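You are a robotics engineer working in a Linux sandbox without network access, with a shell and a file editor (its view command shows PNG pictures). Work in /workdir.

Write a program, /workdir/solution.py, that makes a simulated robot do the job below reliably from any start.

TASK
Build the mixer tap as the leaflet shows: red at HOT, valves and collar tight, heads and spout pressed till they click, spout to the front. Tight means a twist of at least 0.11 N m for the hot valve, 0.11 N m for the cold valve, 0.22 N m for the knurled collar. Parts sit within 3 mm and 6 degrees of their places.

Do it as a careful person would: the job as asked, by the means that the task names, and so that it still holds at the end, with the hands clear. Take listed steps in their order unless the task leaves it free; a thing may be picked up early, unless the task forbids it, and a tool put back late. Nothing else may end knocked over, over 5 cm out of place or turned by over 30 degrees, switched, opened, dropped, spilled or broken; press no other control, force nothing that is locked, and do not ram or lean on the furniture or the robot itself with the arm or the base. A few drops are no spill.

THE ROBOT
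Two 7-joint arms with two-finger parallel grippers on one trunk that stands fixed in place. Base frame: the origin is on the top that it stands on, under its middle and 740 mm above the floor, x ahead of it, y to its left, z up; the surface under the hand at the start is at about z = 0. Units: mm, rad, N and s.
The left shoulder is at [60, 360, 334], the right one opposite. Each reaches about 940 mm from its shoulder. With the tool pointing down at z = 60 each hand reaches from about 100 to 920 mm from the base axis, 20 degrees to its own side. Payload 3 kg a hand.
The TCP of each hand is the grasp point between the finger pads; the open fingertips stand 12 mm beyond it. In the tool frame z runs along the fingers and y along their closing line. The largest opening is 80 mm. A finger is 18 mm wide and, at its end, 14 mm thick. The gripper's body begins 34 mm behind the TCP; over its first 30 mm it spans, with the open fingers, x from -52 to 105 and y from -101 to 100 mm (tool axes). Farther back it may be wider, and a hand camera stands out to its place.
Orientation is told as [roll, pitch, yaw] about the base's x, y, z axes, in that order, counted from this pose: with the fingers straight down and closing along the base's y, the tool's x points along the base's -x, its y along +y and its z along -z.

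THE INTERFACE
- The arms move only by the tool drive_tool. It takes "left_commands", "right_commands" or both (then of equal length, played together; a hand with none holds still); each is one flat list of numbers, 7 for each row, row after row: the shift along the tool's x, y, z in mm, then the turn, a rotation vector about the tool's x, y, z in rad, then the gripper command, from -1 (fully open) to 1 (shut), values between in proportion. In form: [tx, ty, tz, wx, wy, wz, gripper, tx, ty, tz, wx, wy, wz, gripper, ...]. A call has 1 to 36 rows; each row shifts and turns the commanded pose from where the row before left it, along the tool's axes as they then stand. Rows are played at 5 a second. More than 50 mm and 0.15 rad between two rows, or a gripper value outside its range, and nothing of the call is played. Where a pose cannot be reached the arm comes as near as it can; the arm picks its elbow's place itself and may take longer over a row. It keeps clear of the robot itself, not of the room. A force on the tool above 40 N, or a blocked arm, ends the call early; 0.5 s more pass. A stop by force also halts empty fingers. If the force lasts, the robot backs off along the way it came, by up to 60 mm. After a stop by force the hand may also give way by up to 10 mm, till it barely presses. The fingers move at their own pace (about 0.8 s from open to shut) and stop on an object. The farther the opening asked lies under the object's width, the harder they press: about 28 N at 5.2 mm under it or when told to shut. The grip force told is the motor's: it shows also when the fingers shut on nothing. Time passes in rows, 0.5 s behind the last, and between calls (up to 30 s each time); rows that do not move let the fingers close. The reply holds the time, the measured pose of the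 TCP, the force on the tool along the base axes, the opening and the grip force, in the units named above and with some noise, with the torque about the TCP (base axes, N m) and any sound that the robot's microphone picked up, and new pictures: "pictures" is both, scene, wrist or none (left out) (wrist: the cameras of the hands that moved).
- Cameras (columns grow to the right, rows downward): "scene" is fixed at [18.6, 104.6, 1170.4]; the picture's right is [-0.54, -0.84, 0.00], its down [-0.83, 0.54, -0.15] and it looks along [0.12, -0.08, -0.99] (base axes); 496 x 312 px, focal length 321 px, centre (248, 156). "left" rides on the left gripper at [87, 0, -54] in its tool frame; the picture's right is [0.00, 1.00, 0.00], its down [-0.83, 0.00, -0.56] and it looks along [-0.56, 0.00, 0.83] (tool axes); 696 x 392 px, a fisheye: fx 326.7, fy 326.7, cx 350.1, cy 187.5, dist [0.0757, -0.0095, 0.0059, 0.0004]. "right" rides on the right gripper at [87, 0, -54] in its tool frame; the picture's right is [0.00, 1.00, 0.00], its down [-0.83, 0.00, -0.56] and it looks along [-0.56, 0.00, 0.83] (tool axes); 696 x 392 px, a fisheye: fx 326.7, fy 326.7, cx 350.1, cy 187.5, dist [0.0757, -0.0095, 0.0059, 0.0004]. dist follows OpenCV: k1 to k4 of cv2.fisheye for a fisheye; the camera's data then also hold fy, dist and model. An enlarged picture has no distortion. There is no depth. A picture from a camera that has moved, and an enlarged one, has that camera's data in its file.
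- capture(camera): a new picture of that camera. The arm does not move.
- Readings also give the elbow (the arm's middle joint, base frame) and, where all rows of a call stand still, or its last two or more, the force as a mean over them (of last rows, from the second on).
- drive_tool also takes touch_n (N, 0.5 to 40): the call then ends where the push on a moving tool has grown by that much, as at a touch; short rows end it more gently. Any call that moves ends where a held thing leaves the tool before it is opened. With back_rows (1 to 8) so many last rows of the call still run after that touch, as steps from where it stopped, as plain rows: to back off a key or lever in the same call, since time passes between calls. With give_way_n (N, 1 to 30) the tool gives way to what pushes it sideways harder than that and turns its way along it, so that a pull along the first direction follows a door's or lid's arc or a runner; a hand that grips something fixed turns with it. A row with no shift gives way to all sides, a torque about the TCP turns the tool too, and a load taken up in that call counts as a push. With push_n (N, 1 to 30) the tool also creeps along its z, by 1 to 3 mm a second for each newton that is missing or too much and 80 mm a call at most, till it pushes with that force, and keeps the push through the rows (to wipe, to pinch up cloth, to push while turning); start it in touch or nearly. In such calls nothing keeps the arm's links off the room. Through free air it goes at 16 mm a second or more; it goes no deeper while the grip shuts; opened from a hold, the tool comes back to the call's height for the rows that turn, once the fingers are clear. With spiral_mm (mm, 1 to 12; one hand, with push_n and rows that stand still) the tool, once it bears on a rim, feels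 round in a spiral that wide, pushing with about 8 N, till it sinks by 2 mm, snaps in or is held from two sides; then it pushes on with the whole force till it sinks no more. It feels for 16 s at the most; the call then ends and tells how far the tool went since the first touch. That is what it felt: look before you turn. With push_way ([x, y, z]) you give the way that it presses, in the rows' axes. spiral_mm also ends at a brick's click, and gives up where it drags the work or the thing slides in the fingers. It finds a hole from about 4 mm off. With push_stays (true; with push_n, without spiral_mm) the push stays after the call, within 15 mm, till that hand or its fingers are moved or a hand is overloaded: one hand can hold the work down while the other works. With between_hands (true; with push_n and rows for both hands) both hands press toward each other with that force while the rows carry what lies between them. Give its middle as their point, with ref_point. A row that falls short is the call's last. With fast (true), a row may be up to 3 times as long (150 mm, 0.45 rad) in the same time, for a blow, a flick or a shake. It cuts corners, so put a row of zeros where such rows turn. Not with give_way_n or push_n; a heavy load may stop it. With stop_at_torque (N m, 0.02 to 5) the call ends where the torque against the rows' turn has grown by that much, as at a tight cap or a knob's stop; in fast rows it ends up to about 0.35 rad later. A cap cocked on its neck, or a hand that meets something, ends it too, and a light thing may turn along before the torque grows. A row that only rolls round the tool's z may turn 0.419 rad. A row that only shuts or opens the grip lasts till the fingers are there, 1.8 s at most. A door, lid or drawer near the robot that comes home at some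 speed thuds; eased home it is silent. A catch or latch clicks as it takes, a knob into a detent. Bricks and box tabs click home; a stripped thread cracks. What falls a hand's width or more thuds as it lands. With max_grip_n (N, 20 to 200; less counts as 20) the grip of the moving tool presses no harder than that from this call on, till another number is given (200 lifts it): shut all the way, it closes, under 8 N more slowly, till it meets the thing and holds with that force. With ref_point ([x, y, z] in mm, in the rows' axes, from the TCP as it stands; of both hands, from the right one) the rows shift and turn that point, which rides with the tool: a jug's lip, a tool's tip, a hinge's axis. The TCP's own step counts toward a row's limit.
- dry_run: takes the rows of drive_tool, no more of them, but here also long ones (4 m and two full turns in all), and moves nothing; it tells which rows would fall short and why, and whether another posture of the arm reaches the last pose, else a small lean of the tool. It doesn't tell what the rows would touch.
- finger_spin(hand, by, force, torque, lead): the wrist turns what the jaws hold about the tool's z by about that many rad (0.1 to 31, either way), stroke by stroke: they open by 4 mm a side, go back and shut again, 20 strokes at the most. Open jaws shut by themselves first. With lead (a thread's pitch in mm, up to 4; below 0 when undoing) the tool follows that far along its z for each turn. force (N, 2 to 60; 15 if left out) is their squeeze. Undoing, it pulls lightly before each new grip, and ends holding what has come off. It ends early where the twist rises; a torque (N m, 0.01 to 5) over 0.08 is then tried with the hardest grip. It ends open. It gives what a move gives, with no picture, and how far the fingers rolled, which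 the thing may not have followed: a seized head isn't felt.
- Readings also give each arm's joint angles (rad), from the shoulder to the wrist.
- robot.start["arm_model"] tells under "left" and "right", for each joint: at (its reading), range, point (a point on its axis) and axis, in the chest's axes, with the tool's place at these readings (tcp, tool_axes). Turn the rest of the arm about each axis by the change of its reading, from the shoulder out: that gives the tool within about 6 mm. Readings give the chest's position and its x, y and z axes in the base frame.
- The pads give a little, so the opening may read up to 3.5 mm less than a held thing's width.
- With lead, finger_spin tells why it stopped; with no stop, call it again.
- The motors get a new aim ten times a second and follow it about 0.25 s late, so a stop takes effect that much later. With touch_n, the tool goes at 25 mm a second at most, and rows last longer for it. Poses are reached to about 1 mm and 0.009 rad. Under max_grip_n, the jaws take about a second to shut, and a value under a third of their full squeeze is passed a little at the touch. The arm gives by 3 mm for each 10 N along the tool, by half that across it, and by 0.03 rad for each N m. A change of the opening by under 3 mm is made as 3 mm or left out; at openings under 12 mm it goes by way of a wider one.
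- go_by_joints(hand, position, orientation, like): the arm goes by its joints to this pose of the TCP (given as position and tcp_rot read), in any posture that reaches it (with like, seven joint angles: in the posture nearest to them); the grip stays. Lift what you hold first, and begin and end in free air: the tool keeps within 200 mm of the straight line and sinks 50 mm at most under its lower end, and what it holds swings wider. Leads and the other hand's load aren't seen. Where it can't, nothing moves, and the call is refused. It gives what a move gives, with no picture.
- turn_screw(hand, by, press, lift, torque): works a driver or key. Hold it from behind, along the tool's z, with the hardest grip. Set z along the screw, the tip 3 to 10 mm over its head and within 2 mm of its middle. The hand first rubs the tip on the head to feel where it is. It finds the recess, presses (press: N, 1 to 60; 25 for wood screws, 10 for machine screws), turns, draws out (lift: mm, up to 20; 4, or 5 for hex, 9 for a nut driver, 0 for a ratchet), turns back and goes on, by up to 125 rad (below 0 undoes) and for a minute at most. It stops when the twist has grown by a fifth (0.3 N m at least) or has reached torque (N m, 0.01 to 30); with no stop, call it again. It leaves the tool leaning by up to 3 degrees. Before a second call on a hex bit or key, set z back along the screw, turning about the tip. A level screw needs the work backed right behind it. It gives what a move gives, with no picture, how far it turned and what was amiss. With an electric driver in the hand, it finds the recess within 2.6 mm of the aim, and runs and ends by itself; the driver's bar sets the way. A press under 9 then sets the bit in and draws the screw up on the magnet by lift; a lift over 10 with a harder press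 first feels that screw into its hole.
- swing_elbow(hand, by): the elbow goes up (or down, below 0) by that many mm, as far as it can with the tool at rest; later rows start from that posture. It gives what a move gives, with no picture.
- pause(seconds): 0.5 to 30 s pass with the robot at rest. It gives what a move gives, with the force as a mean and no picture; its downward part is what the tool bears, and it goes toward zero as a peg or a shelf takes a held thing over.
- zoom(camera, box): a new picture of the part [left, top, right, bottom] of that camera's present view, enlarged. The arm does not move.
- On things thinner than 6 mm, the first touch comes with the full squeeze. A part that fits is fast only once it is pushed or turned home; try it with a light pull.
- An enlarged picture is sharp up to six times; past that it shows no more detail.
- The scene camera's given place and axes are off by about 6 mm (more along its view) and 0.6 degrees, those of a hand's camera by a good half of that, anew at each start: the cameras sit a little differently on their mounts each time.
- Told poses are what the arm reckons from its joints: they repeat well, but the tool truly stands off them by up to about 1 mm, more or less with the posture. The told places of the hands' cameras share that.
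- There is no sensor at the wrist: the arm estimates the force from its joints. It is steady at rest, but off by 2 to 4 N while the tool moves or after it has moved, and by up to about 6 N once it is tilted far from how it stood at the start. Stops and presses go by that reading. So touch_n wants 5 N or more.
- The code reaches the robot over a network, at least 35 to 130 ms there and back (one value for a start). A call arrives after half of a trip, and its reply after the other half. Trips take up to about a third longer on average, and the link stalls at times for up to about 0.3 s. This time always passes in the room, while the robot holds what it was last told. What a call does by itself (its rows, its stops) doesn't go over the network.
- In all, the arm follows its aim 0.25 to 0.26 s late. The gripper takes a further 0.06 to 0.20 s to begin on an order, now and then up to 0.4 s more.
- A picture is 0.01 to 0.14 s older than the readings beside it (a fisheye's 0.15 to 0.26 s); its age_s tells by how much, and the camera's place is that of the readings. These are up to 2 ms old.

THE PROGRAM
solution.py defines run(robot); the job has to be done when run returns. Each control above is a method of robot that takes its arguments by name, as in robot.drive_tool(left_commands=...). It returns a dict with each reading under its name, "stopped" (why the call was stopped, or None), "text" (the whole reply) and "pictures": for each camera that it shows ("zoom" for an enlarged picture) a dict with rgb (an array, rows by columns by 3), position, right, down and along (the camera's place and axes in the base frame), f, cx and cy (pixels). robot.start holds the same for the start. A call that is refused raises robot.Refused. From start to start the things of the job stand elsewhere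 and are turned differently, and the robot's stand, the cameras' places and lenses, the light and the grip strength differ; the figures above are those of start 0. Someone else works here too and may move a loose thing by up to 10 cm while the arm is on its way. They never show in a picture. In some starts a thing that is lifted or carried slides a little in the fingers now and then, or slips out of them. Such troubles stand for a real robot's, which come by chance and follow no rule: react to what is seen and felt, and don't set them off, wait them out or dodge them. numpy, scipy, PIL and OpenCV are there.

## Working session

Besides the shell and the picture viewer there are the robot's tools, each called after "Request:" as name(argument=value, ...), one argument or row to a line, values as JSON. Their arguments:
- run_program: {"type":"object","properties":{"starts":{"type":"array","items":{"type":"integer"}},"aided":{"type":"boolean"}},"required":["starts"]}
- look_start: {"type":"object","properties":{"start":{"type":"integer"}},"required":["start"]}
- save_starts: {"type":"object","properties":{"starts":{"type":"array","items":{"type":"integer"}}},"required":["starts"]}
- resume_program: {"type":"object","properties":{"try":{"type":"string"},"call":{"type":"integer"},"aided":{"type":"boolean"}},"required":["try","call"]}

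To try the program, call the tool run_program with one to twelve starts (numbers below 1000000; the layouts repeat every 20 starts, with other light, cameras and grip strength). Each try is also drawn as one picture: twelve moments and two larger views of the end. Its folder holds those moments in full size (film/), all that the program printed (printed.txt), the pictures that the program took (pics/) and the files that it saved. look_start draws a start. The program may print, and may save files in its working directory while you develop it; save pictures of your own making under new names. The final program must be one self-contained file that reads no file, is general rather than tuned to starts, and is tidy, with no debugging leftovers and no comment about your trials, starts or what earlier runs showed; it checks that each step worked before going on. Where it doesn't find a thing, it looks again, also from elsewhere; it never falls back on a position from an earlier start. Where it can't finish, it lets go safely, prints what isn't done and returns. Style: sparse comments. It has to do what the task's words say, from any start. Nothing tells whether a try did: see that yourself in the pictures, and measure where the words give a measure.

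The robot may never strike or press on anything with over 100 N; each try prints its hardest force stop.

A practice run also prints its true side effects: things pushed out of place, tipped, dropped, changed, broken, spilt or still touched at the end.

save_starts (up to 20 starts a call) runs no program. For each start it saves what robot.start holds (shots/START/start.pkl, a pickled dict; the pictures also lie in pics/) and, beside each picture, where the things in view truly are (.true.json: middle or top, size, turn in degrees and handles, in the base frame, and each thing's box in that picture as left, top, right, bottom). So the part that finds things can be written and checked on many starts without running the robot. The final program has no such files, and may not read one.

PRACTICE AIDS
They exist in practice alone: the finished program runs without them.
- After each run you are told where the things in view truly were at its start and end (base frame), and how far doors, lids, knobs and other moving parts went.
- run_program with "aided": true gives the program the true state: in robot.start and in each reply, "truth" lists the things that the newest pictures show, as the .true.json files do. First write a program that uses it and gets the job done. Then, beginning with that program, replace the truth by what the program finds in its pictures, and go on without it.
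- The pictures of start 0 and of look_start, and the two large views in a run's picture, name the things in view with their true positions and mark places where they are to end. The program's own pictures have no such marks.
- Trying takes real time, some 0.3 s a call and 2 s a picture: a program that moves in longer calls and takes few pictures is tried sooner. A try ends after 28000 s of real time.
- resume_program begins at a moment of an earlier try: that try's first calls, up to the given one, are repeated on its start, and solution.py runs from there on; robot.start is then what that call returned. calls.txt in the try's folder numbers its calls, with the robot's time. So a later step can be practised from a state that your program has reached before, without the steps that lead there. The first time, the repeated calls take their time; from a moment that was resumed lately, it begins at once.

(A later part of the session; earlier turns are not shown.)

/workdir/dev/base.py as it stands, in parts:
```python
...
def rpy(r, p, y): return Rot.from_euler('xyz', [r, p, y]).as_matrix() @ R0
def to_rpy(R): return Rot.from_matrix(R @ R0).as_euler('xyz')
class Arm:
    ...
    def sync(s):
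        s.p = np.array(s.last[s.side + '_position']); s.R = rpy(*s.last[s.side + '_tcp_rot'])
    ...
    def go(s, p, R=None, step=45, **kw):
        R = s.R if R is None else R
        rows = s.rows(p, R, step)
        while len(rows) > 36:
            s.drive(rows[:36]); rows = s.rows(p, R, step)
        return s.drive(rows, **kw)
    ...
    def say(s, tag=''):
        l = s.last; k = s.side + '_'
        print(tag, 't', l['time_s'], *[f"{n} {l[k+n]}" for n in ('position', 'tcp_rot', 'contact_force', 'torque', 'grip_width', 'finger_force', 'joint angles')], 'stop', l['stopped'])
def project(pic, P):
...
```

```bash
cd /workdir; ls runs runs/002_start12 runs/002_start12/pics; cut -c1-400 runs/002_start12/printed.txt | head -70; cat runs/002_start12/calls.txt | cut -c1-200
```

```text
runs:
002_start12

runs/002_start12:
calls.txt
film
film.png
pics
printed.txt
solution.py

runs/002_start12/pics:
000_left.json
000_left.png
000_right.json
000_right.png
000_scene.json
000_scene.png
001_zoom.json
001_zoom.png
004_left.json
004_left.png
005_zoom.json
005_zoom.png
006_zoom.json
006_zoom.png
007_zoom.json
007_zoom.png
008_zoom.json
008_zoom.png
009_zoom.json
009_zoom.png
010_zoom.json
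010_zoom.png
011_zoom.json
011_zoom.png
012_zoom.json
012_zoom.png
013_zoom.json
013_zoom.png
014_zoom.json
014_zoom.png
017_left.json
017_left.png
019_left.json
019_left.png
3.67 times; it has an f, cx and cy of its own
{'position': array([-100.1,   63.3, 1037.8]), 'right': array([-0.0434, -0.9991,  0.    ]), 'down': array([-0.9189,  0.0399, -0.3924]), 'along': array([ 0.392 , -0.017 , -0.9198]), 'f': 919.2, 'cx': 249.8, 'cy': 407.4, 'age_s': 0.081, 'rgb': (312, 496, 3)}
time_s: 1.8
left_position: [450.1, 199.9, 399.7]
left_tcp_rot: [0.0, -0.001, 0.0]
left_contact_force: [-1.3, 0.4, -0.2]
left_torque: [0.02, -0.08, 0.0]
left_grip_width: 80.0
left_finger_force: 0.0
left_joint angles: [0.243, -0.433, 0.127, 2.335, 0.056, 1.234, 0.34]
left_elbow: [1.1, 364.0, 655.1]
right_position: [533.4, -248.1, 379.1]
right_tcp_rot: [0.001, 0.0, 0.0]
right_contact_force: [-0.4, 0.5, -0.1]
right_torque: [0.02, -0.09, 0.03]
right_grip_width: 80.0
right_finger_force: 0.2
right_joint angles: [0.133, -0.218, 0.093, 2.19, 0.021, 1.169, 0.215]
right_elbow: [71.1, -350.8, 659.8]
left joints allow a turn about the tool's z of: [5.061, -2.618]
chest position: [-0.0, -0.0, 333.9]
chest axes: [[1.0, 0.0002, 0.0], [-0.0002, 1.0, 0.0], [0.0, 0.0, 1.0]]
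dict_keys(['stopped', 'text', 'time_s', 'left_position', 'left_tcp_rot', 'left_contact_force', 'left_torque', 'left_grip_width', 'left_finger_force', 'left_joint angles', 'left_elbow', 'right_position', 'right_tcp_rot', 'right_contact_force', 'right_torque', 'right_grip_width', 'right_finger_force', 'right_joint angles', 'right_elbow', "left joints allow a turn about the tool's z of", 'chest posit
 t 3.6 position [419.8, 69.9, 300.4] tcp_rot [0.0, -0.552, -0.199] contact_force [1.4, -1.9, -2.8] torque [0.03, 0.09, 0.07] grip_width 80.0 finger_force 0.1 joint angles [0.187, -0.435, 0.543, 2.737, -0.178, 0.305, 0.698] stop None
taken
{'position': array([319.5,  91.2, 300. ]), 'right': array([1.997e-01, 9.798e-01, 1.000e-04]), 'down': array([ 0.4038, -0.0824,  0.9112]), 'along': array([ 0.8927, -0.182 , -0.4121]), 'f': 478.7, 'cx': 348.1, 'cy': 342.9, 'age_s': 0.208, 'rgb': (696, 696, 3)}
{'position': array([319.5,  91.2, 300. ]), 'right': array([0.1997, 0.9798, 0.    ]), 'down': array([ 0.4039, -0.0823,  0.9111]), 'along': array([ 0.8927, -0.182 , -0.4122]), 'f': 1296.0, 'cx': 937.9, 'cy': 789.1, 'age_s': 0.207, 'rgb': (696, 696, 3)}
{'position': array([319.6,  91.2, 300. ]), 'right': array([ 1.997e-01,  9.798e-01, -2.000e-04]), 'down': array([ 0.404 , -0.0822,  0.9111]), 'along': array([ 0.8927, -0.1821, -0.4122]), 'f': 1518.4, 'cx': 348.5, 'cy': 825.4, 'age_s': 0.207, 'rgb': (696, 696, 3)}
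{'position': array([319.6,  91.2, 300. ]), 'right': array([ 1.996e-01,  9.799e-01, -2.000e-04]), 'down': array([ 0.404 , -0.0821,  0.9111]), 'along': array([ 0.8927, -0.182 , -0.4122]), 'f': 1296.0, 'cx': -241.0, 'cy': 789.1, 'age_s': 0.217, 'rgb': (696, 696, 3)}
{'position': array([319.6,  91.2, 300. ]), 'right': array([ 1.996e-01,  9.799e-01, -2.000e-04]), 'down': array([ 0.4041, -0.0821,  0.9111]), 'along': array([ 0.8927, -0.182 , -0.4123]), 'f': 1390.9, 'cx': 953.7, 'cy': 383.9, 'age_s': 0.193, 'rgb': (696, 696, 3)}
{'position': array([319.6,  91.2, 300. ]), 'right': array([ 1.996e-01,  9.799e-01, -2.000e-04]), 'down': array([ 0.4041, -0.0821,  0.9111]), 'along': array([ 0.8926, -0.182 , -0.4123]), 'f': 1591.2, 'cx': 348.2, 'cy': 385.6, 'age_s': 0.202, 'rgb': (696, 696, 3)}
{'position': array([319.6,  91.2, 300. ]), 'right': array([ 1.995e-01,  9.799e-01, -2.000e-04]), 'down': array([ 0.4041, -0.0821,  0.9111]), 'along': array([ 0.8926, -0.1819, -0.4123]), 'f': 1392.1, 'cx': -257.7, 'cy': 384.0, 'age_s': 0.212, 'rgb': (696, 696, 3)}
{'position': array([319.6,  91.2, 300. ]), 'right': array([ 1.995e-01,  9.799e-01, -2.000e-04]), 'down': array([ 0.4041, -0.0821,  0.9111]), 'along': array([ 0.8926, -0.1819, -0.4124]), 'f': 1315.7, 'cx': 940.4, 'cy': -29.5, 'age_s': 0.221, 'rgb': (696, 696, 3)}
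{'position': array([319.6,  91.2, 300. ]), 'right': array([ 1.995e-01,  9.799e-01, -2.000e-04]), 'down': array([ 0.4041, -0.0821,  0.9111]), 'along': array([ 0.8927, -0.1819, -0.4123]), 'f': 1534.8, 'cx': 348.2, 'cy': -57.7, 'age_s': 0.197, 'rgb': (696, 696, 3)}
{'position': array([319.6,  91.2, 300. ]), 'right': array([ 1.995e-01,  9.799e-01, -1.000e-04]), 'down': array([ 0.4041, -0.0822,  0.9111]), 'along': array([ 0.8927, -0.1819, -0.4124]), 'f': 1316.9, 'cx': -244.3, 'cy': -29.9, 'age_s': 0.197, 'rgb': (696, 696, 3)}
4.03 times; it has an f, cx and cy of its own
 t 6.4 position [259.7, 100.5, 200.4] tcp_rot [0.0, -0.005, -0.004] contact_force [1.4, -1.5, -0.7] torque [0.25, 0.12, 0.08] grip_width 80.0 finger_force 0.1 joint angles [0.571, -0.492, 0.407, 2.915, 0.288, 0.702, 0.709] stop None
 t 8.9 position [279.6, 239.5, 176.3] tcp_rot [0.004, 0.007, 0.0] contact_force [-0.1, -0.1, -1.1] torque [0.01, -0.02, 0.01] grip_width 80.0 finger_force 0.0 joint angles [-0.494, -1.723, 1.367, 3.033, 1.379, 1.749, -0.386] stop None
1 0.1 s zoom
2 1.8 s drive_tool
3 3.6 s drive_tool
4 3.7 s capture
5 3.8 s zoom
6 3.9 s zoom
7 4.0 s zoom
8 4.1 s zoom
9 4.2 s zoom
10 4.3 s zoom
11 4.5 s zoom
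12 4.6 s zoom
13 4.7 s zoom
14 4.8 s zoom
15 6.4 s drive_tool
16 6.5 s capture
17 8.9 s drive_tool
18 9.0 s capture
```

View /workdir/runs/002_start12/film.png

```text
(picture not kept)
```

```bash
cd /workdir; python3 -c "
import cv2,numpy as np
d='runs/002_start12/pics/'
a=cv2.imread(d+'005_zoom.png')[::-1,::-1]
cv2.imwrite('tmp/a.png',cv2.resize(a,None,fx=1.6,fy=1.6,interpolation=cv2.INTER_CUBIC))
ims=[cv2.imread(d+f'{i:03d}_zoom.png')[118:578] for i in range(6,15)]
m=np.vstack([np.hstack(ims[r*3:r*3+3]) for r in range(3)])[::-1,::-1]
cv2.imwrite('tmp/b.png',m)
cv2.imwrite('tmp/c.png',np.vstack([cv2.imread(d+f'{i:03d}_left.png') for i in (4,17,19)]))
"
```

```text
(no output)
```

View /workdir/tmp/b.png

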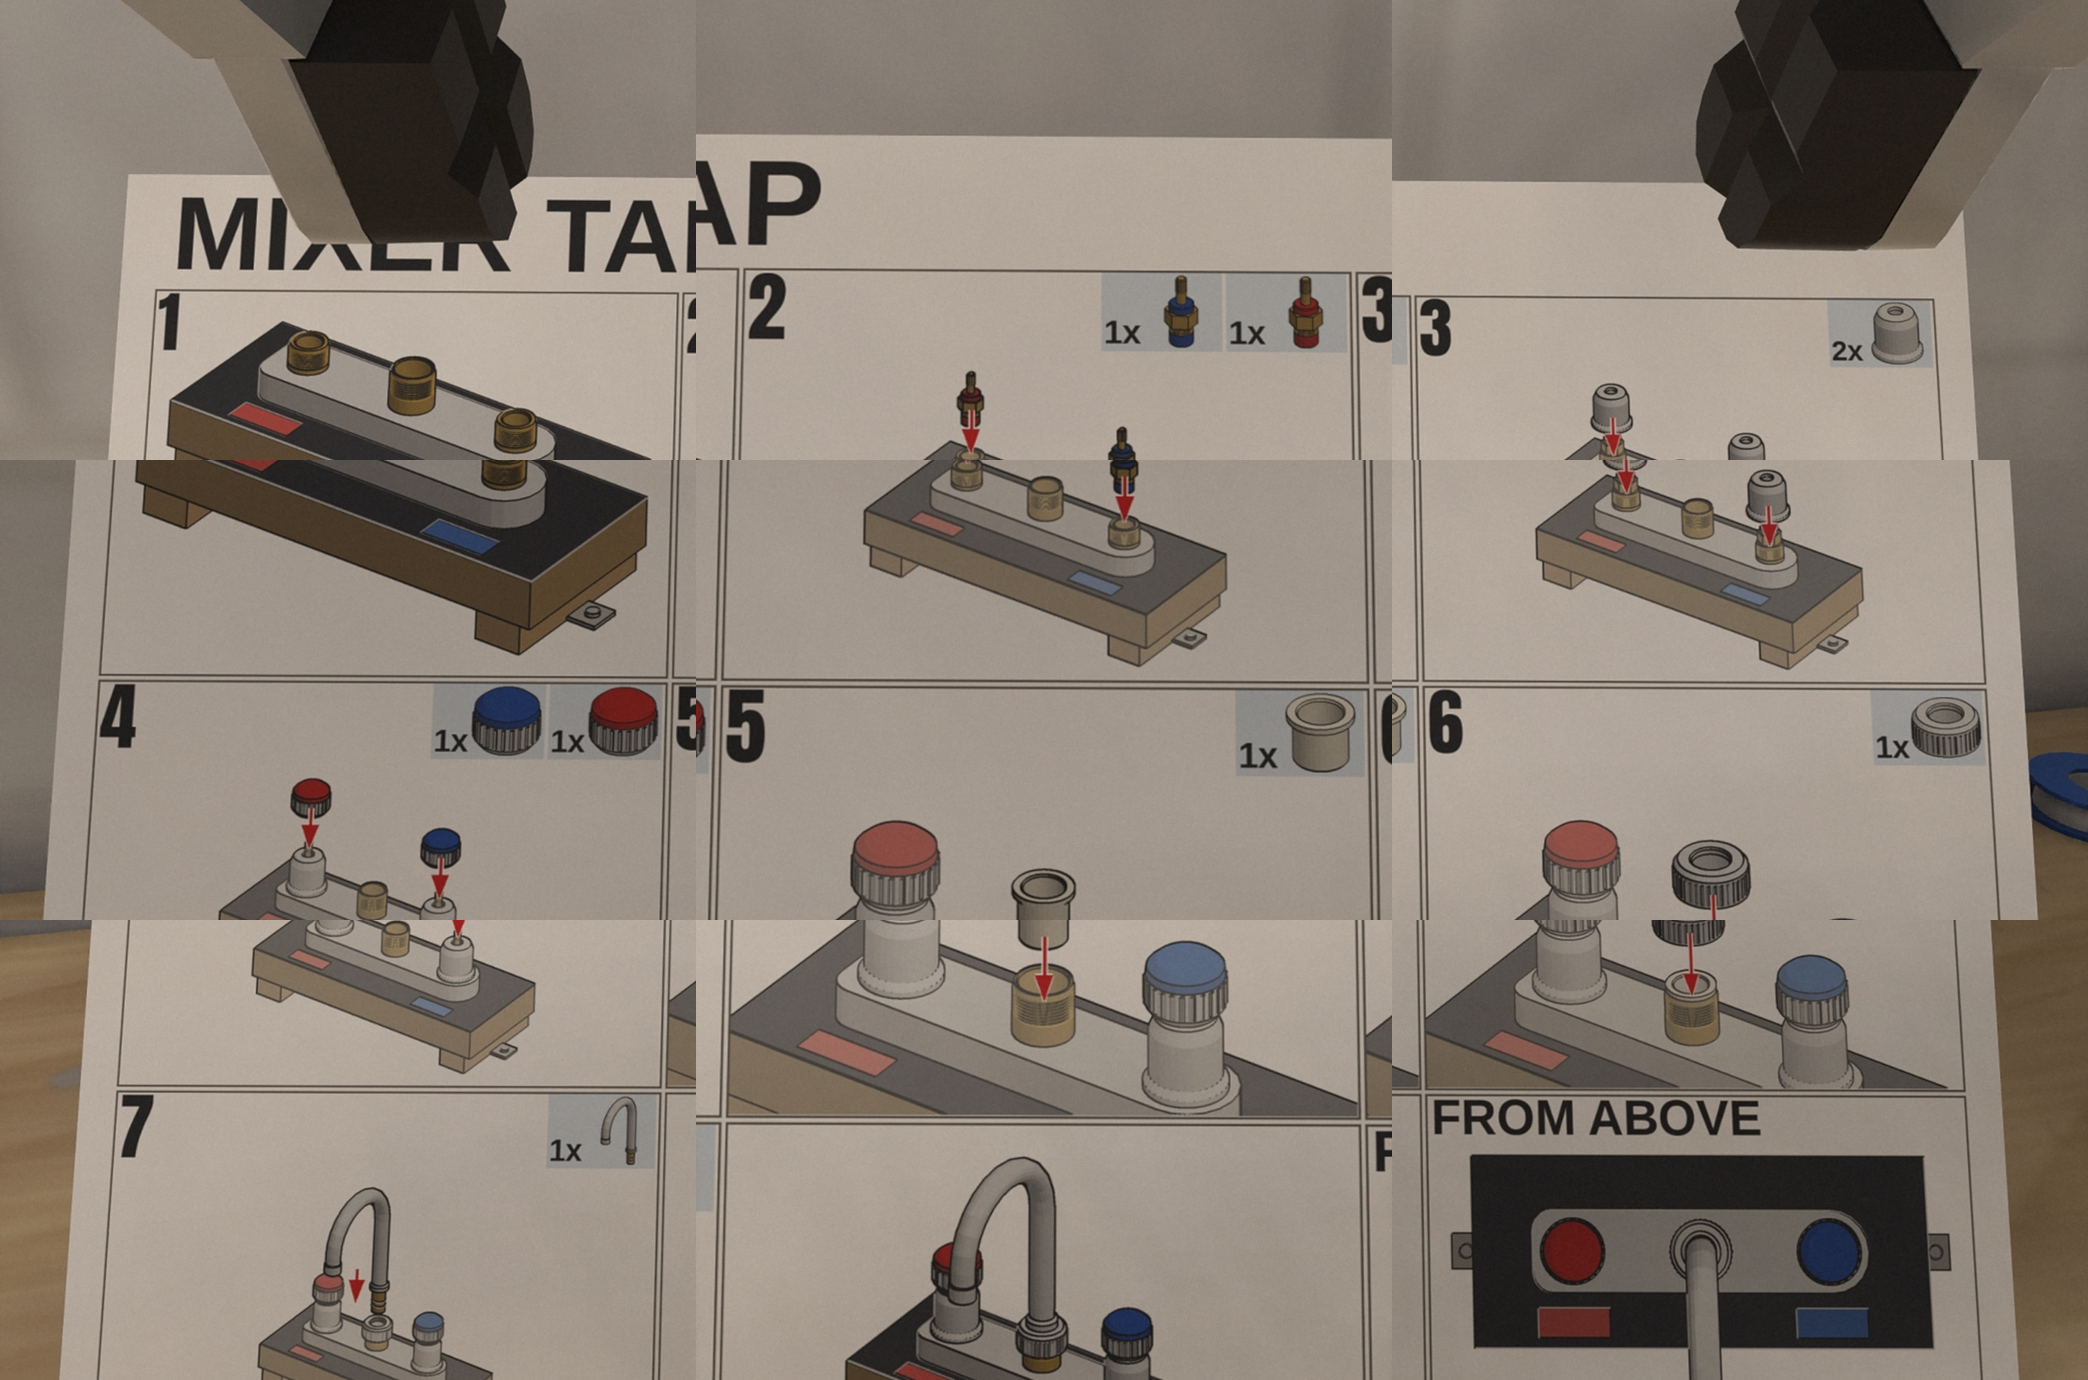

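View /workdir/tmp/c.png

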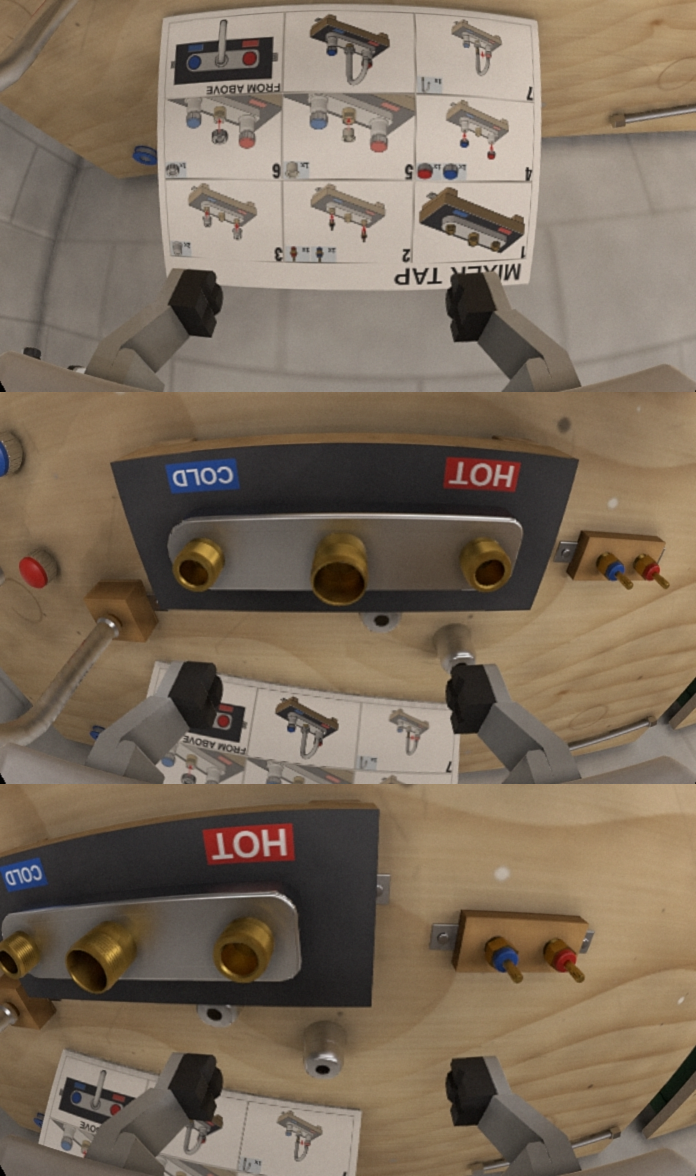

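```bash
cd /workdir; cat > dev/kin.py <<'EOF'
import numpy as np
SHOULDER = {'left': np.array([60., 360., 334.]), 'right': np.array([60., -360., 334.])}
MIRROR = {'left': np.array([-1, 1, -1, 1, -1, 1, -1.]), 'right': np.ones(7)}
UPPER, ELBOW_OFF, FORE, WRIST_OFF, HAND_LEN = 316., 82.5, 384., 88., 207.
LIM = np.array([[-2.86234, 2.86234], [-1.72788, 1.72788], [-2.86234, 2.86234], [0.10472, 3.03687], [-2.86234, 2.86234], [-0.57596, 3.12414], [-3.64774, 2.07694]])
def turn(axis, a):
    a = np.asarray(a, float); c, s = np.cos(a), np.sin(a)
    R = np.zeros(a.shape + (3, 3)); i, j = (axis + 1) % 3, (axis + 2) % 3
    R[..., axis, axis] = 1; R[..., i, i] = c; R[..., j, j] = c; R[..., i, j] = -s; R[..., j, i] = s
    return R
FLANGE = {'right': np.eye(3), 'left': np.eye(3)}
def forward(side, q):
    q = np.asarray(q, float) * MIRROR[side]
    R2 = turn(2, q[..., 0]) @ turn(1, q[..., 1])
    R3 = R2 @ turn(2, q[..., 2])
    elbow = SHOULDER[side] + R3 @ [ELBOW_OFF, 0, UPPER]
    R4 = R3 @ turn(1, q[..., 3])
    wrist = elbow + R4 @ [-ELBOW_OFF, 0, FORE]
    R5 = R4 @ turn(2, q[..., 4])
    R6 = R5 @ turn(1, q[..., 5])
    tcp = wrist + R6 @ [-WRIST_OFF, 0, HAND_LEN]
    R7 = R6 @ turn(2, q[..., 6])
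    return dict(R2=R2, R3=R3, R4=R4, R5=R5, R6=R6, elbow=elbow, wrist=wrist, tcp=tcp, R=R7)
if __name__ == '__main__':
    import pickle, sys
    from base import *
    for i in (0, 3, 8):
        d = pickle.load(open(f'../shots/{i}/start.pkl', 'rb'))
        for s in ('left', 'right'):
            f = forward(s, d[s + '_joint angles'])
            print(s, f['tcp'] - d[s + '_position'], f['elbow'] - d[s + '_elbow'], to_rpy(f['R']) - d[s + '_tcp_rot'])
    f = forward('left', [-0.494, -1.723, 1.367, 3.033, 1.379, 1.749, -0.386]); print(f['tcp'], to_rpy(f['R']), f['elbow'])
EOF
cd dev; python3 kin.py; cd ..; python3 -c "
import cv2,numpy as np
ims=[cv2.resize(cv2.imread(f'shots/{i}/pics/000_scene.png'),None,fx=2,fy=2,interpolation=cv2.INTER_CUBIC) for i in (3,19,10,17)]
cv2.imwrite('tmp/a.png',np.vstack([np.hstack(ims[:2]),np.hstack(ims[2:])]))"
```

```text
left [-0.03764939 -0.42904584  0.79466863] [-0.15098761  0.14843599 -0.4370181 ] [-0.0020034  -0.00167361 -0.00260341]
right [ 0.08365325 -0.08676106 -0.40573718] [ 0.67423924 -0.45905283 -0.51208564] [0.00056917 0.00138386 0.0004512 ]
left [0.1625165  0.06816091 0.10294672] [ 0.05393646 -0.20418776 -0.30469841] [ 0.00076369 -0.00037365 -0.00010663]
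right [ 0.08703986 -0.17532513 -0.57820698] [-0.06518199 -0.1825065   0.32348874] [-0.00066657  0.00185988 -0.00048453]
left [-0.17998567 -0.12849175 -0.53988843] [-0.01967559 -0.45808574 -0.17877043] [ 0.00047404  0.00051935 -0.00223991]
right [-0.43426984 -0.33801526 -0.08576785] [ 0.19393698  0.13733462 -0.59328035] [-0.00017187  0.00087051  0.00089053]
[279.69557955 239.7566329  176.41942284] [0.00317111 0.00661083 0.00101417] [-178.92460099  139.56657506  302.59315026]
```

View /workdir/tmp/a.png

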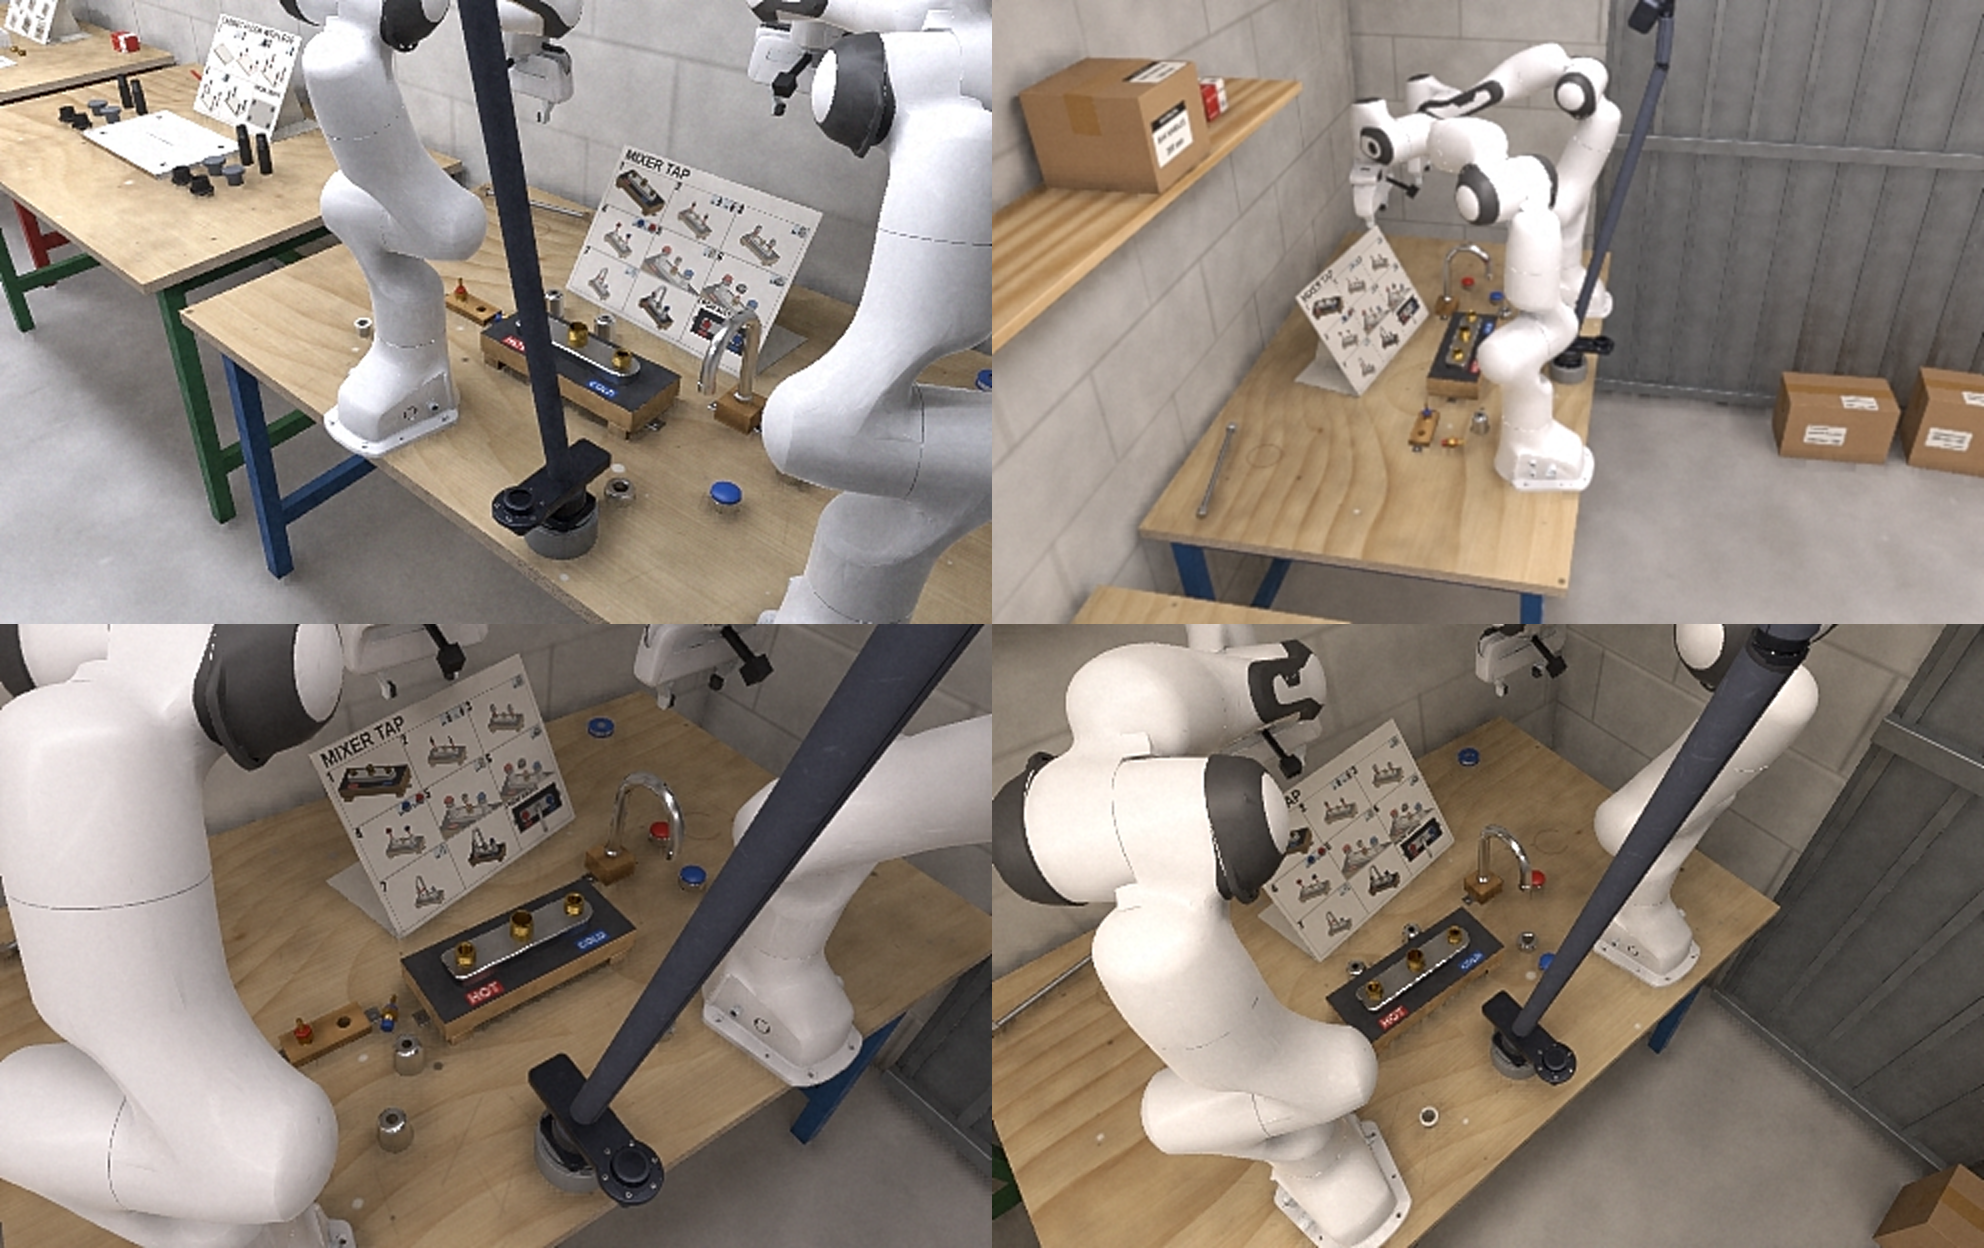

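```bash
cd /workdir/dev; cat >> base.py <<'EOF'
def rays(pic, uv):
    uv = np.asarray(uv, float)
    x, y = (uv[..., 0] - pic['cx']) / pic['f'], (uv[..., 1] - pic['cy']) / pic.get('fy', pic['f'])
    z = np.ones_like(x)
    if pic.get('model') == 'fisheye':
        td = np.hypot(x, y) + 1e-12; k = pic['dist']; t = td.copy()
        for _ in range(12): t = td / (1 + k[0] * t**2 + k[1] * t**4 + k[2] * t**6 + k[3] * t**8)
        x, y, z = np.sin(t) * x / td, np.sin(t) * y / td, np.cos(t)
    d = x[..., None] * np.array(pic['right']) + y[..., None] * np.array(pic['down']) + z[..., None] * np.array(pic['along'])
    return d / np.linalg.norm(d, axis=-1, keepdims=True)
def loadpic(path):
    path = path.replace('.png', '')
    p = {k: (np.array(v) if isinstance(v, list) else v) for k, v in json.load(open(path + '.json')).items()}
    p['rgb'] = cv2.imread(path + '.png')[..., ::-1].copy()
    return p
def tri(obs):
    A = np.zeros((3, 3)); b = np.zeros(3)
    for pic, uv in obs:
        d = rays(pic, uv); M = np.eye(3) - np.outer(d, d); A += M; b += M @ pic['position']
    return np.linalg.solve(A, b)
EOF
python3 - <<'EOF'
import re
s=open('kin.py').read()
s=s[:s.index("if __name__")]
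s+='''
def wrap(a, mid=0.):
    return (a - mid + np.pi) % (2 * np.pi) - np.pi + mid
def inverse(side, p, R, q7=None):
    """All postures (n x 4 x 7) for the given wrist rolls; nan where there is none."""
    if q7 is None: q7 = np.linspace(*LIM[6], 116)
    R6 = R @ turn(2, -q7 * MIRROR[side][6])
    back = SHOULDER[side] - (p - R6 @ [-WRIST_OFF, 0, HAND_LEN])
    a, b = np.hypot(UPPER, ELBOW_OFF), np.hypot(FORE, ELBOW_OFF)
    out = []
    with np.errstate(invalid='ignore'):
        q4 = np.arctan2(ELBOW_OFF, UPPER) + np.arctan2(ELBOW_OFF, FORE) + np.arccos(((back ** 2).sum(-1) - a * a - b * b) / (2 * a * b))
        u = -(turn(1, -q4) @ [ELBOW_OFF, 0, UPPER] + [-ELBOW_OFF, 0, FORE])
        v = np.einsum('...ji,...j->...i', R6, back)
        s5 = np.arcsin(-v[..., 1] / u[..., 0])
        for q5 in (s5, wrap(np.pi - s5)):
            q6 = wrap(np.arctan2(u[..., 0] * np.cos(q5), u[..., 2]) - np.arctan2(v[..., 0], v[..., 2]), 1.3)
            R3 = R6 @ turn(1, -q6) @ turn(2, -q5) @ turn(1, -q4)
            for s in (1, -1):
                out.append(np.stack([np.arctan2(s * R3[..., 1, 2], s * R3[..., 0, 2]), s * np.arccos(np.clip(R3[..., 2, 2], -1, 1)),
                                     np.arctan2(s * R3[..., 2, 1], -s * R3[..., 2, 0]), q4, q5, q6, q7 * MIRROR[side][6] + 0 * q4], -1))
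    return np.stack(out, -2) * MIRROR[side]
def margin(q):
    return np.nan_to_num(np.minimum(q - LIM[:, 0], LIM[:, 1] - q).min(-1), nan=-9)
'''
open('kin.py','w').write(s)
EOF
python3 - <<'EOF'
from base import *; from kin import *
np.set_printoptions(precision=2,suppress=True,linewidth=150)
P={i:loadpic(f'../shots/{i}/pics/000_scene') for i in (3,10,17,19)}
h=lambda *a: np.array(a)/2
print('bottom',tri([(P[3],h(557,478)),(P[10],h(587,488)),(P[17],h(531,404))]))
print('joint',tri([(P[17],h(788,26)),(P[19],h(670,65))]))
print('front',tri([(P[3],h(598,447)),(P[10],h(547,438)),(P[17],h(505,374))]))
print('rear',tri([(P[3],h(515,500)),(P[10],h(632,540)),(P[17],h(565,432))]))
for p in ([315,363,60],[315,418,60],[290,280,130],[290,280,200],[197,425,30],[87,543,30],[210,319,30],[8,195,20],[149,253,30],[125,577,20],[233,332,10]):
    p=np.array(p,float)
    for s in ('left','right'):
        Q=inverse(s,p,rpy(0,0,0)).reshape(-1,7); Q2=inverse(s,p,rpy(0,0,3.14)).reshape(-1,7)
        Q=np.vstack([Q,Q2]);Q[:,6]=0
        m=margin(Q); Q=Q[m>0.02]; m=m[m>0.02]
        if not len(Q): print(p,s,'none'); continue
        f=forward(s,Q); assert abs(f['tcp']-p).max()<1e-3
        i=np.argmax(f['elbow'][:,2]+m); print(p,s,len(Q),Q[i],f['elbow'][i],f['wrist'][i],round(m[i],2))
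EOF
```

```text
bottom [ -4.38  -5.58 107.7 ]
joint [-172.56   20.97  833.6 ]
front [ 70.12  -7.67 111.75]
rear [-81.54  -4.9  122.42]
[315. 363.  60.] left 175 [-1.68  0.23  1.27  3.01 -1.3   0.23  0.  ] [128.04 464.96 635.69] [259.08 430.95 267.  ] 0.03
[315. 363.  60.] right 58 [ 1.23  1.06 -0.    1.12  0.    0.97  0.  ] [164.78 -62.1  417.31] [285.64 280.04 267.  ] 0.67
[315. 418.  60.] left 212 [ 1.27  0.15 -1.15  3.02  1.14  0.15  0.  ] [155.81 305.48 641.43] [268.15 343.51 267.  ] 0.02
[315. 418.  60.] right none
[290. 280. 130.] left 84 [ 1.69  0.14 -1.46  2.68 -2.82 -0.46  0.  ] [135.1  296.98 645.53] [377.85 285.11 337.  ] 0.04
[290. 280. 130.] right 86 [ 1.22  0.64  0.01  1.68 -0.01  0.82  0.  ] [ 147.5  -120.68  538.28] [260.64 197.04 337.  ] 1.09
[290. 280. 200.] left none
[290. 280. 200.] right 88 [ 1.21  0.53  0.01  1.66 -0.01  0.95  0.  ] [ 139.88 -142.18  563.86] [260.64 197.04 407.  ] 1.19
[197. 425.  30.] left 68 [-1.29  0.22  0.38  3.01 -2.36  0.12  0.  ] [129.26 490.73 625.16] [185.25 512.21 237.  ] 0.02
[197. 425.  30.] right 33 [ 1.42  1.34 -0.05  0.68  0.05  1.13  0.  ] [113.83 -37.96 326.74] [180.65 338.53 237.  ] 0.39
[ 87. 543.  30.] left 108 [-0.63  0.23 -0.34  2.97  2.14  0.09  0.  ] [163.47 470.39 623.43] [174.94 539.7  237.  ] 0.07
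[ 87. 543.  30.] right none
[210. 319.  30.] left 70 [-0.56  0.22  0.36  3.01 -2.34  0.11  0.  ] [198.74 412.53 624.95] [256.97 393.42 237.  ] 0.03
[210. 319.  30.] right 80 [ 1.38  0.87 -0.03  1.56  0.03  0.71  0.  ] [118.75 -71.17 474.66] [189.37 233.45 237.  ] 0.86
[  8. 195.  20.] left 110 [ 1.17  0.29  0.29  2.94 -2.33  0.11  0.  ] [102.82 199.03 614.92] [ 78.65 142.53 227.  ] 0.09
[  8. 195.  20.] right 90 [ 1.65  0.59  0.01  2.15 -0.02  0.4   0.  ] [  39.92 -115.47  549.55] [ 17.48 107.51 227.  ] 0.89
[149. 253.  30.] left 46 [ 1.57  0.22 -0.27  3.01  2.51  0.1   0.  ] [ 82.35 214.77 625.67] [117.81 170.71 237.  ] 0.02
[149. 253.  30.] right 96 [ 1.42  0.69  0.    1.92 -0.    0.53  0.  ] [ 98.76 -98.15 525.3 ] [136.63 165.87 237.  ] 1.04
[125. 577.  20.] left 188 [-0.69  0.3  -0.2   2.87  1.97  0.06  0.  ] [180.92 480.88 612.26] [209.32 551.81 227.  ] 0.16
[125. 577.  20.] right none
[233. 332.  10.] left 130 [-0.46  0.34  0.24  2.9  -2.42  0.12  0.  ] [230.03 423.04 605.62] [283.61 403.99 217.  ] 0.13
[233. 332.  10.] right 73 [ 1.32  0.96  0.01  1.44 -0.01  0.74  0.  ] [135.45 -62.84 446.53] [212.03 246.53 217.  ] 0.76
```

```bash
cd /workdir/dev; python3 - <<'EOF'
from base import *
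d='../runs/002_start12/pics/'
a,b=loadpic(d+'017_left'),loadpic(d+'019_left')
print(tri([(a,(194,573-392)),(b,(8,964-784))]),tri([(a,(339,583-392)),(b,(88,970-784))]),tri([(a,(490,573-392)),(b,(238,959-784))]))
EOF
cat >> base.py <<'EOF'
CAM_P = np.array([87., 0, -54]); CAM_R = np.array([[0, 1, 0], [-0.8277, 0, -0.5611], [-0.5611, 0, 0.8277]]).T
def view_pose(target, az, el, dist, flip=False):
    al = -np.array([np.cos(el) * np.cos(az), np.cos(el) * np.sin(az), np.sin(el)])
    right = np.array([np.sin(az), -np.cos(az), 0]) * (-1 if flip else 1)
    C = np.stack([right, np.cross(al, right), al], 1)
    R = Rot.from_matrix(C @ CAM_R.T).as_matrix()
    return np.array(target) - al * dist - R @ CAM_P, R
def jump(A, p, R):
    Q = inverse(A.side, np.array(p, float), R).reshape(-1, 7); m = margin(Q); Q = Q[m > 0.02]; m = m[m > 0.02]
    if not len(Q): print('no ik', p); return None
    f = forward(A.side, Q); q = Q[np.argmax(f['elbow'][:, 2] / 300 + np.minimum(m, 0.5) - 0.1 * abs(Q - A.last[A.side + '_joint angles']).sum(1))]
    try:
        A.last = A.r.go_by_joints(hand=A.side, position=[float(v) for v in p], orientation=[float(v) for v in to_rpy(R)], like=[float(v) for v in q])
    except A.r.Refused as e:
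        print('refused', e); return None
    A.sync(); print('jump', np.round(q, 2), np.round(A.last[A.side + '_joint angles'], 2), np.round(A.p - p, 1), A.last['stopped'], A.last['time_s'])
    return A.last
def zoom_at(robot, cam, P, half, pic=None):
    pic = pic or robot.capture(camera=cam)['pictures'][cam]
    u, v = project(pic, P); h = half * pic['f'] / np.linalg.norm(np.array(P) - pic['position'])
    H, W = pic['rgb'].shape[:2]
    try:
        return robot.zoom(camera=cam, box=[int(max(0, u - h)), int(max(0, v - h)), int(min(W, u + h)), int(min(H, v + h))])['pictures']['zoom']
    except robot.Refused as e: print('refused', e)
EOF
cd ..; cat dev/base.py dev/kin.py > solution.py; cat >> solution.py <<'EOF'
def run(robot):
    L = Arm(robot, 'left'); A = Arm(robot, 'right')
    robot.zoom(camera='right', box=[150, 260, 266, 376])
    robot.zoom(camera='right', box=[440, 260, 556, 376])
    A.go([420, -200, 400], rpy(0, 0, 0.9))
    jump(L, *view_pose([420, -200, 410], 1.7, -0.1, 260, True)); zoom_at(robot, 'left', [420, -200, 410], 55); zoom_at(robot, 'left', [420, -200, 440], 140)
    A.go([420, -200, 400], rpy(0, 0, 1.7)); zoom_at(robot, 'left', [420, -200, 440], 120)
    A.go([420, -200, 400], rpy(0, 0, 0.13)); zoom_at(robot, 'left', [400, -200, 460], 130)
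    A.go([300, -650, 420], rpy(0, 0, 0))
    for P, az, el, d, h in (([317, -450, 125], 1.57, 0.3, 400, 130), ([290, -200, 90], 1.2, 0.6, 220, 60), ([290, -120, 90], 1.9, 0.6, 170, 28), ([290, -200, 95], 1.9, 0.7, 170, 28),
                            ([232, 161, 11], 3.05, 1.3, 180, 36), ([315, 63, 33], 2.6, 0.6, 190, 36), ([378, 151, 13], 2.6, 0.6, 180, 28), ([200, -1, 22], 1.8, 0.6, 180, 32)):
        L.go(L.p * [1, 1, 0] + [0, 0, max(L.p[2], 250)])
        p, R = view_pose(P, az, el, d)
        if jump(L, [p[0], p[1], max(p[2], 250)], R):
            L.go(p, R); L.say(); zoom_at(robot, 'left', P, h)
EOF
```

```text
[275.53210533   5.32935401  94.42928551] [275.30282647  95.47691584 104.4623201 ] [274.04047017 185.51604634  96.86776261]
```

Request:
run_program(
  starts=[18],
  aided=true,
)

```text
start 18: the program ran to its end; ended at 48 s after 55 calls; force stops 0; side effects: none; picture: runs/003_start18/film.png
truly, at the start (base frame, mm): valve shroud middle [200.0, -1.0, 22.0], turned -100.0 degrees; valve shroud middle [69.0, 141.0, 22.0], turned -74.0 degrees; spout bush middle [378.0, 151.0, 13.0], turned 1.0 degrees; hot valve middle [232.0, 161.0, 11.0], turned -95.0 degrees; hot tap head middle [326.0, -527.0, 16.0], turned -71.0 degrees; cold valve middle [315.0, 63.0, 33.0], turned -90.0 degrees; cold tap head middle [249.0, -539.0, 16.0], turned -105.0 degrees; knurled collar middle [200.0, -450.0, 10.0], turned -61.0 degrees; swan neck spout middle [317.0, -450.0, 115.0], turned -90.0 degrees; leaflet middle [570.0, -207.0, 133.0], turned -104.0 degrees
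truly, at the end (base frame, mm): valve shroud middle [200.0, -1.0, 22.0], turned -100.0 degrees; valve shroud middle [69.0, 141.0, 22.0], turned -74.0 degrees; spout bush middle [378.0, 151.0, 13.0], turned 1.0 degrees; hot valve middle [232.0, 161.0, 11.0], turned -95.0 degrees; hot tap head middle [326.0, -527.0, 16.0], turned -71.0 degrees; cold valve middle [315.0, 63.0, 33.0], turned -90.0 degrees; cold tap head middle [249.0, -539.0, 16.0], turned -105.0 degrees; knurled collar middle [200.0, -450.0, 10.0], turned -61.0 degrees; swan neck spout middle [317.0, -450.0, 115.0], turned -90.0 degrees
] stop None
jump [ 0.94  0.03  0.09  2.32  0.52  0.61 -1.31] [ 0.74  0.03  0.3   2.33  0.51  0.61 -1.3 ] [-0.3  0.5  0.6] None 19.4
 t 20.4 position [319.5, -125.5, 195.7] tcp_rot [-0.002, -0.375, -1.937] contact_force [-1.1, 0.3, 1.2] torque [0.19, -0.16, 0.19] grip_width 80.1 finger_force 0.0 joint angles [0.738, 0.147, 0.316, 2.346, 0.552, 0.48, -1.361] stop None
jump [ 0.78 -0.17  0.36  2.62  0.3   0.32 -0.36] [ 0.72 -0.17  0.43  2.62  0.33  0.32 -0.38] [-0.2 -0.  -0.1] None 23.7
 t 24.8 position [277.0, -83.2, 167.8] tcp_rot [0.002, -0.375, -1.243] contact_force [-0.4, 0.2, 0.9] torque [0.14, -0.06, 0.1] grip_width 80.1 finger_force 0.0 joint angles [0.709, 0.07, 0.428, 2.649, 0.194, 0.058, -0.304] stop None
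jump [ 0.88  0.08  0.29  2.29 -0.01  0.5  -0.06] [ 0.75  0.08  0.42  2.29 -0.03  0.5  -0.04] [ 0.  -0.  -0.1] None 27.4
 t 28.4 position [279.3, -170.5, 175.9] tcp_rot [0.0, -0.276, -1.243] contact_force [-0.7, 1.3, 0.1] torque [0.01, -0.13, 0.15] grip_width 80.1 finger_force 0.0 joint angles [0.883, 0.234, 0.281, 2.325, -0.124, 0.321, 0.019] stop None
jump [ 0.65 -0.6   0.05  2.83  0.23  1.19  0.48] [ 0.65 -0.6   0.06  2.83  0.23  1.19  0.48] [0.1 0.4 0.3] None 31.6
 t 33.1 position [248.3, 159.4, 105.9] tcp_rot [0.001, 0.332, -0.094] contact_force [-1.1, 0.0, 0.1] torque [0.14, -0.09, 0.13] grip_width 80.1 finger_force 0.0 joint angles [0.679, -0.148, 0.077, 2.929, 0.349, 0.656, 0.351] stop None
jump [ 1.29 -0.75 -0.47  3.01 -0.82  0.61  0.98] [ 1.24 -0.74 -0.41  3.02 -0.78  0.58  0.95] [-0.4 -0.5  0.1] None 36.9
 t 38.6 position [266.7, 92.2, 121.9] tcp_rot [-0.002, -0.37, -0.539] contact_force [0.1, -1.4, -0.7] torque [0.31, -0.26, 0.16] grip_width 80.1 finger_force 0.2 joint angles [1.107, -0.091, -0.424, 2.871, -1.742, 0.086, 1.864] stop None
jump [ 1.26 -1.01 -0.89  3.01 -1.13  0.8   0.78] [ 1.28 -1.02 -0.9   3.01 -1.14  0.82  0.8 ] [-0.2 -0.2  0.6] None 43.1
 t 43.9 position [336.9, 175.7, 236.4] tcp_rot [0.005, -0.377, -0.545] contact_force [0.1, 0.9, 0.8] torque [-0.16, -0.21, 0.04] grip_width 80.1 finger_force 0.1 joint angles [1.279, -0.974, -0.935, 3.018, -1.194, 0.768, 0.82] stop None
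jump [ 1.76 -0.9  -0.84  3.01 -0.95  0.64  0.43] [ 1.72 -0.86 -0.78  3.02 -0.89  0.6   0.4 ] [-0.5 -0.2 -0.2] None 46.7
 t 47.7 position [188.6, 45.7, 195.5] tcp_rot [0.004, -0.373, -1.34] contact_force [-0.9, -0.1, 1.7] torque [0.16, -0.13, 0.11] grip_width 80.1 finger_force 0.2 joint angles [1.751, -0.62, -0.923, 3.03, -1.115, 0.347, 0.539] stop None
```

```bash
cd /workdir; cat > dev/mont.py <<'EOF'
import sys,cv2,numpy as np,glob,os
def mont(files,out,cols=3,size=600):
    ims=[]
    for f in files:
        a=cv2.imread(f) if isinstance(f,str) else f
        k=size/max(a.shape[:2]); a=cv2.resize(a,None,fx=k,fy=k,interpolation=cv2.INTER_AREA if k<1 else cv2.INTER_CUBIC)
        if isinstance(f,str): cv2.putText(a,os.path.basename(f)[:-4],(4,16),0,0.55,(0,255,255),1)
        ims.append(a)
    H=max(a.shape[0] for a in ims); W=max(a.shape[1] for a in ims)
    m=np.zeros((H*((len(ims)+cols-1)//cols),W*cols,3),np.uint8)
    for i,a in enumerate(ims): m[i//cols*H:i//cols*H+a.shape[0],i%cols*W:i%cols*W+a.shape[1]]=a
    cv2.imwrite(out,m)
if __name__=='__main__': mont(sys.argv[4:],sys.argv[1],int(sys.argv[2]),int(sys.argv[3]))
EOF
ls runs/003_start18/pics/*zoom.png; python3 dev/mont.py tmp/a.png 3 600 $(ls runs/003_start18/pics/*zoom.png | head -6); python3 dev/mont.py tmp/b.png 4 500 $(ls runs/003_start18/pics/*zoom.png | tail -n +7)
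```

```text
runs/003_start18/pics/001_zoom.png
runs/003_start18/pics/002_zoom.png
runs/003_start18/pics/007_zoom.png
runs/003_start18/pics/010_zoom.png
runs/003_start18/pics/021_zoom.png
runs/003_start18/pics/026_zoom.png
runs/003_start18/pics/032_zoom.png
runs/003_start18/pics/037_zoom.png
runs/003_start18/pics/043_zoom.png
runs/003_start18/pics/049_zoom.png
runs/003_start18/pics/055_zoom.png
runs/003_start18/pics/061_zoom.png
```

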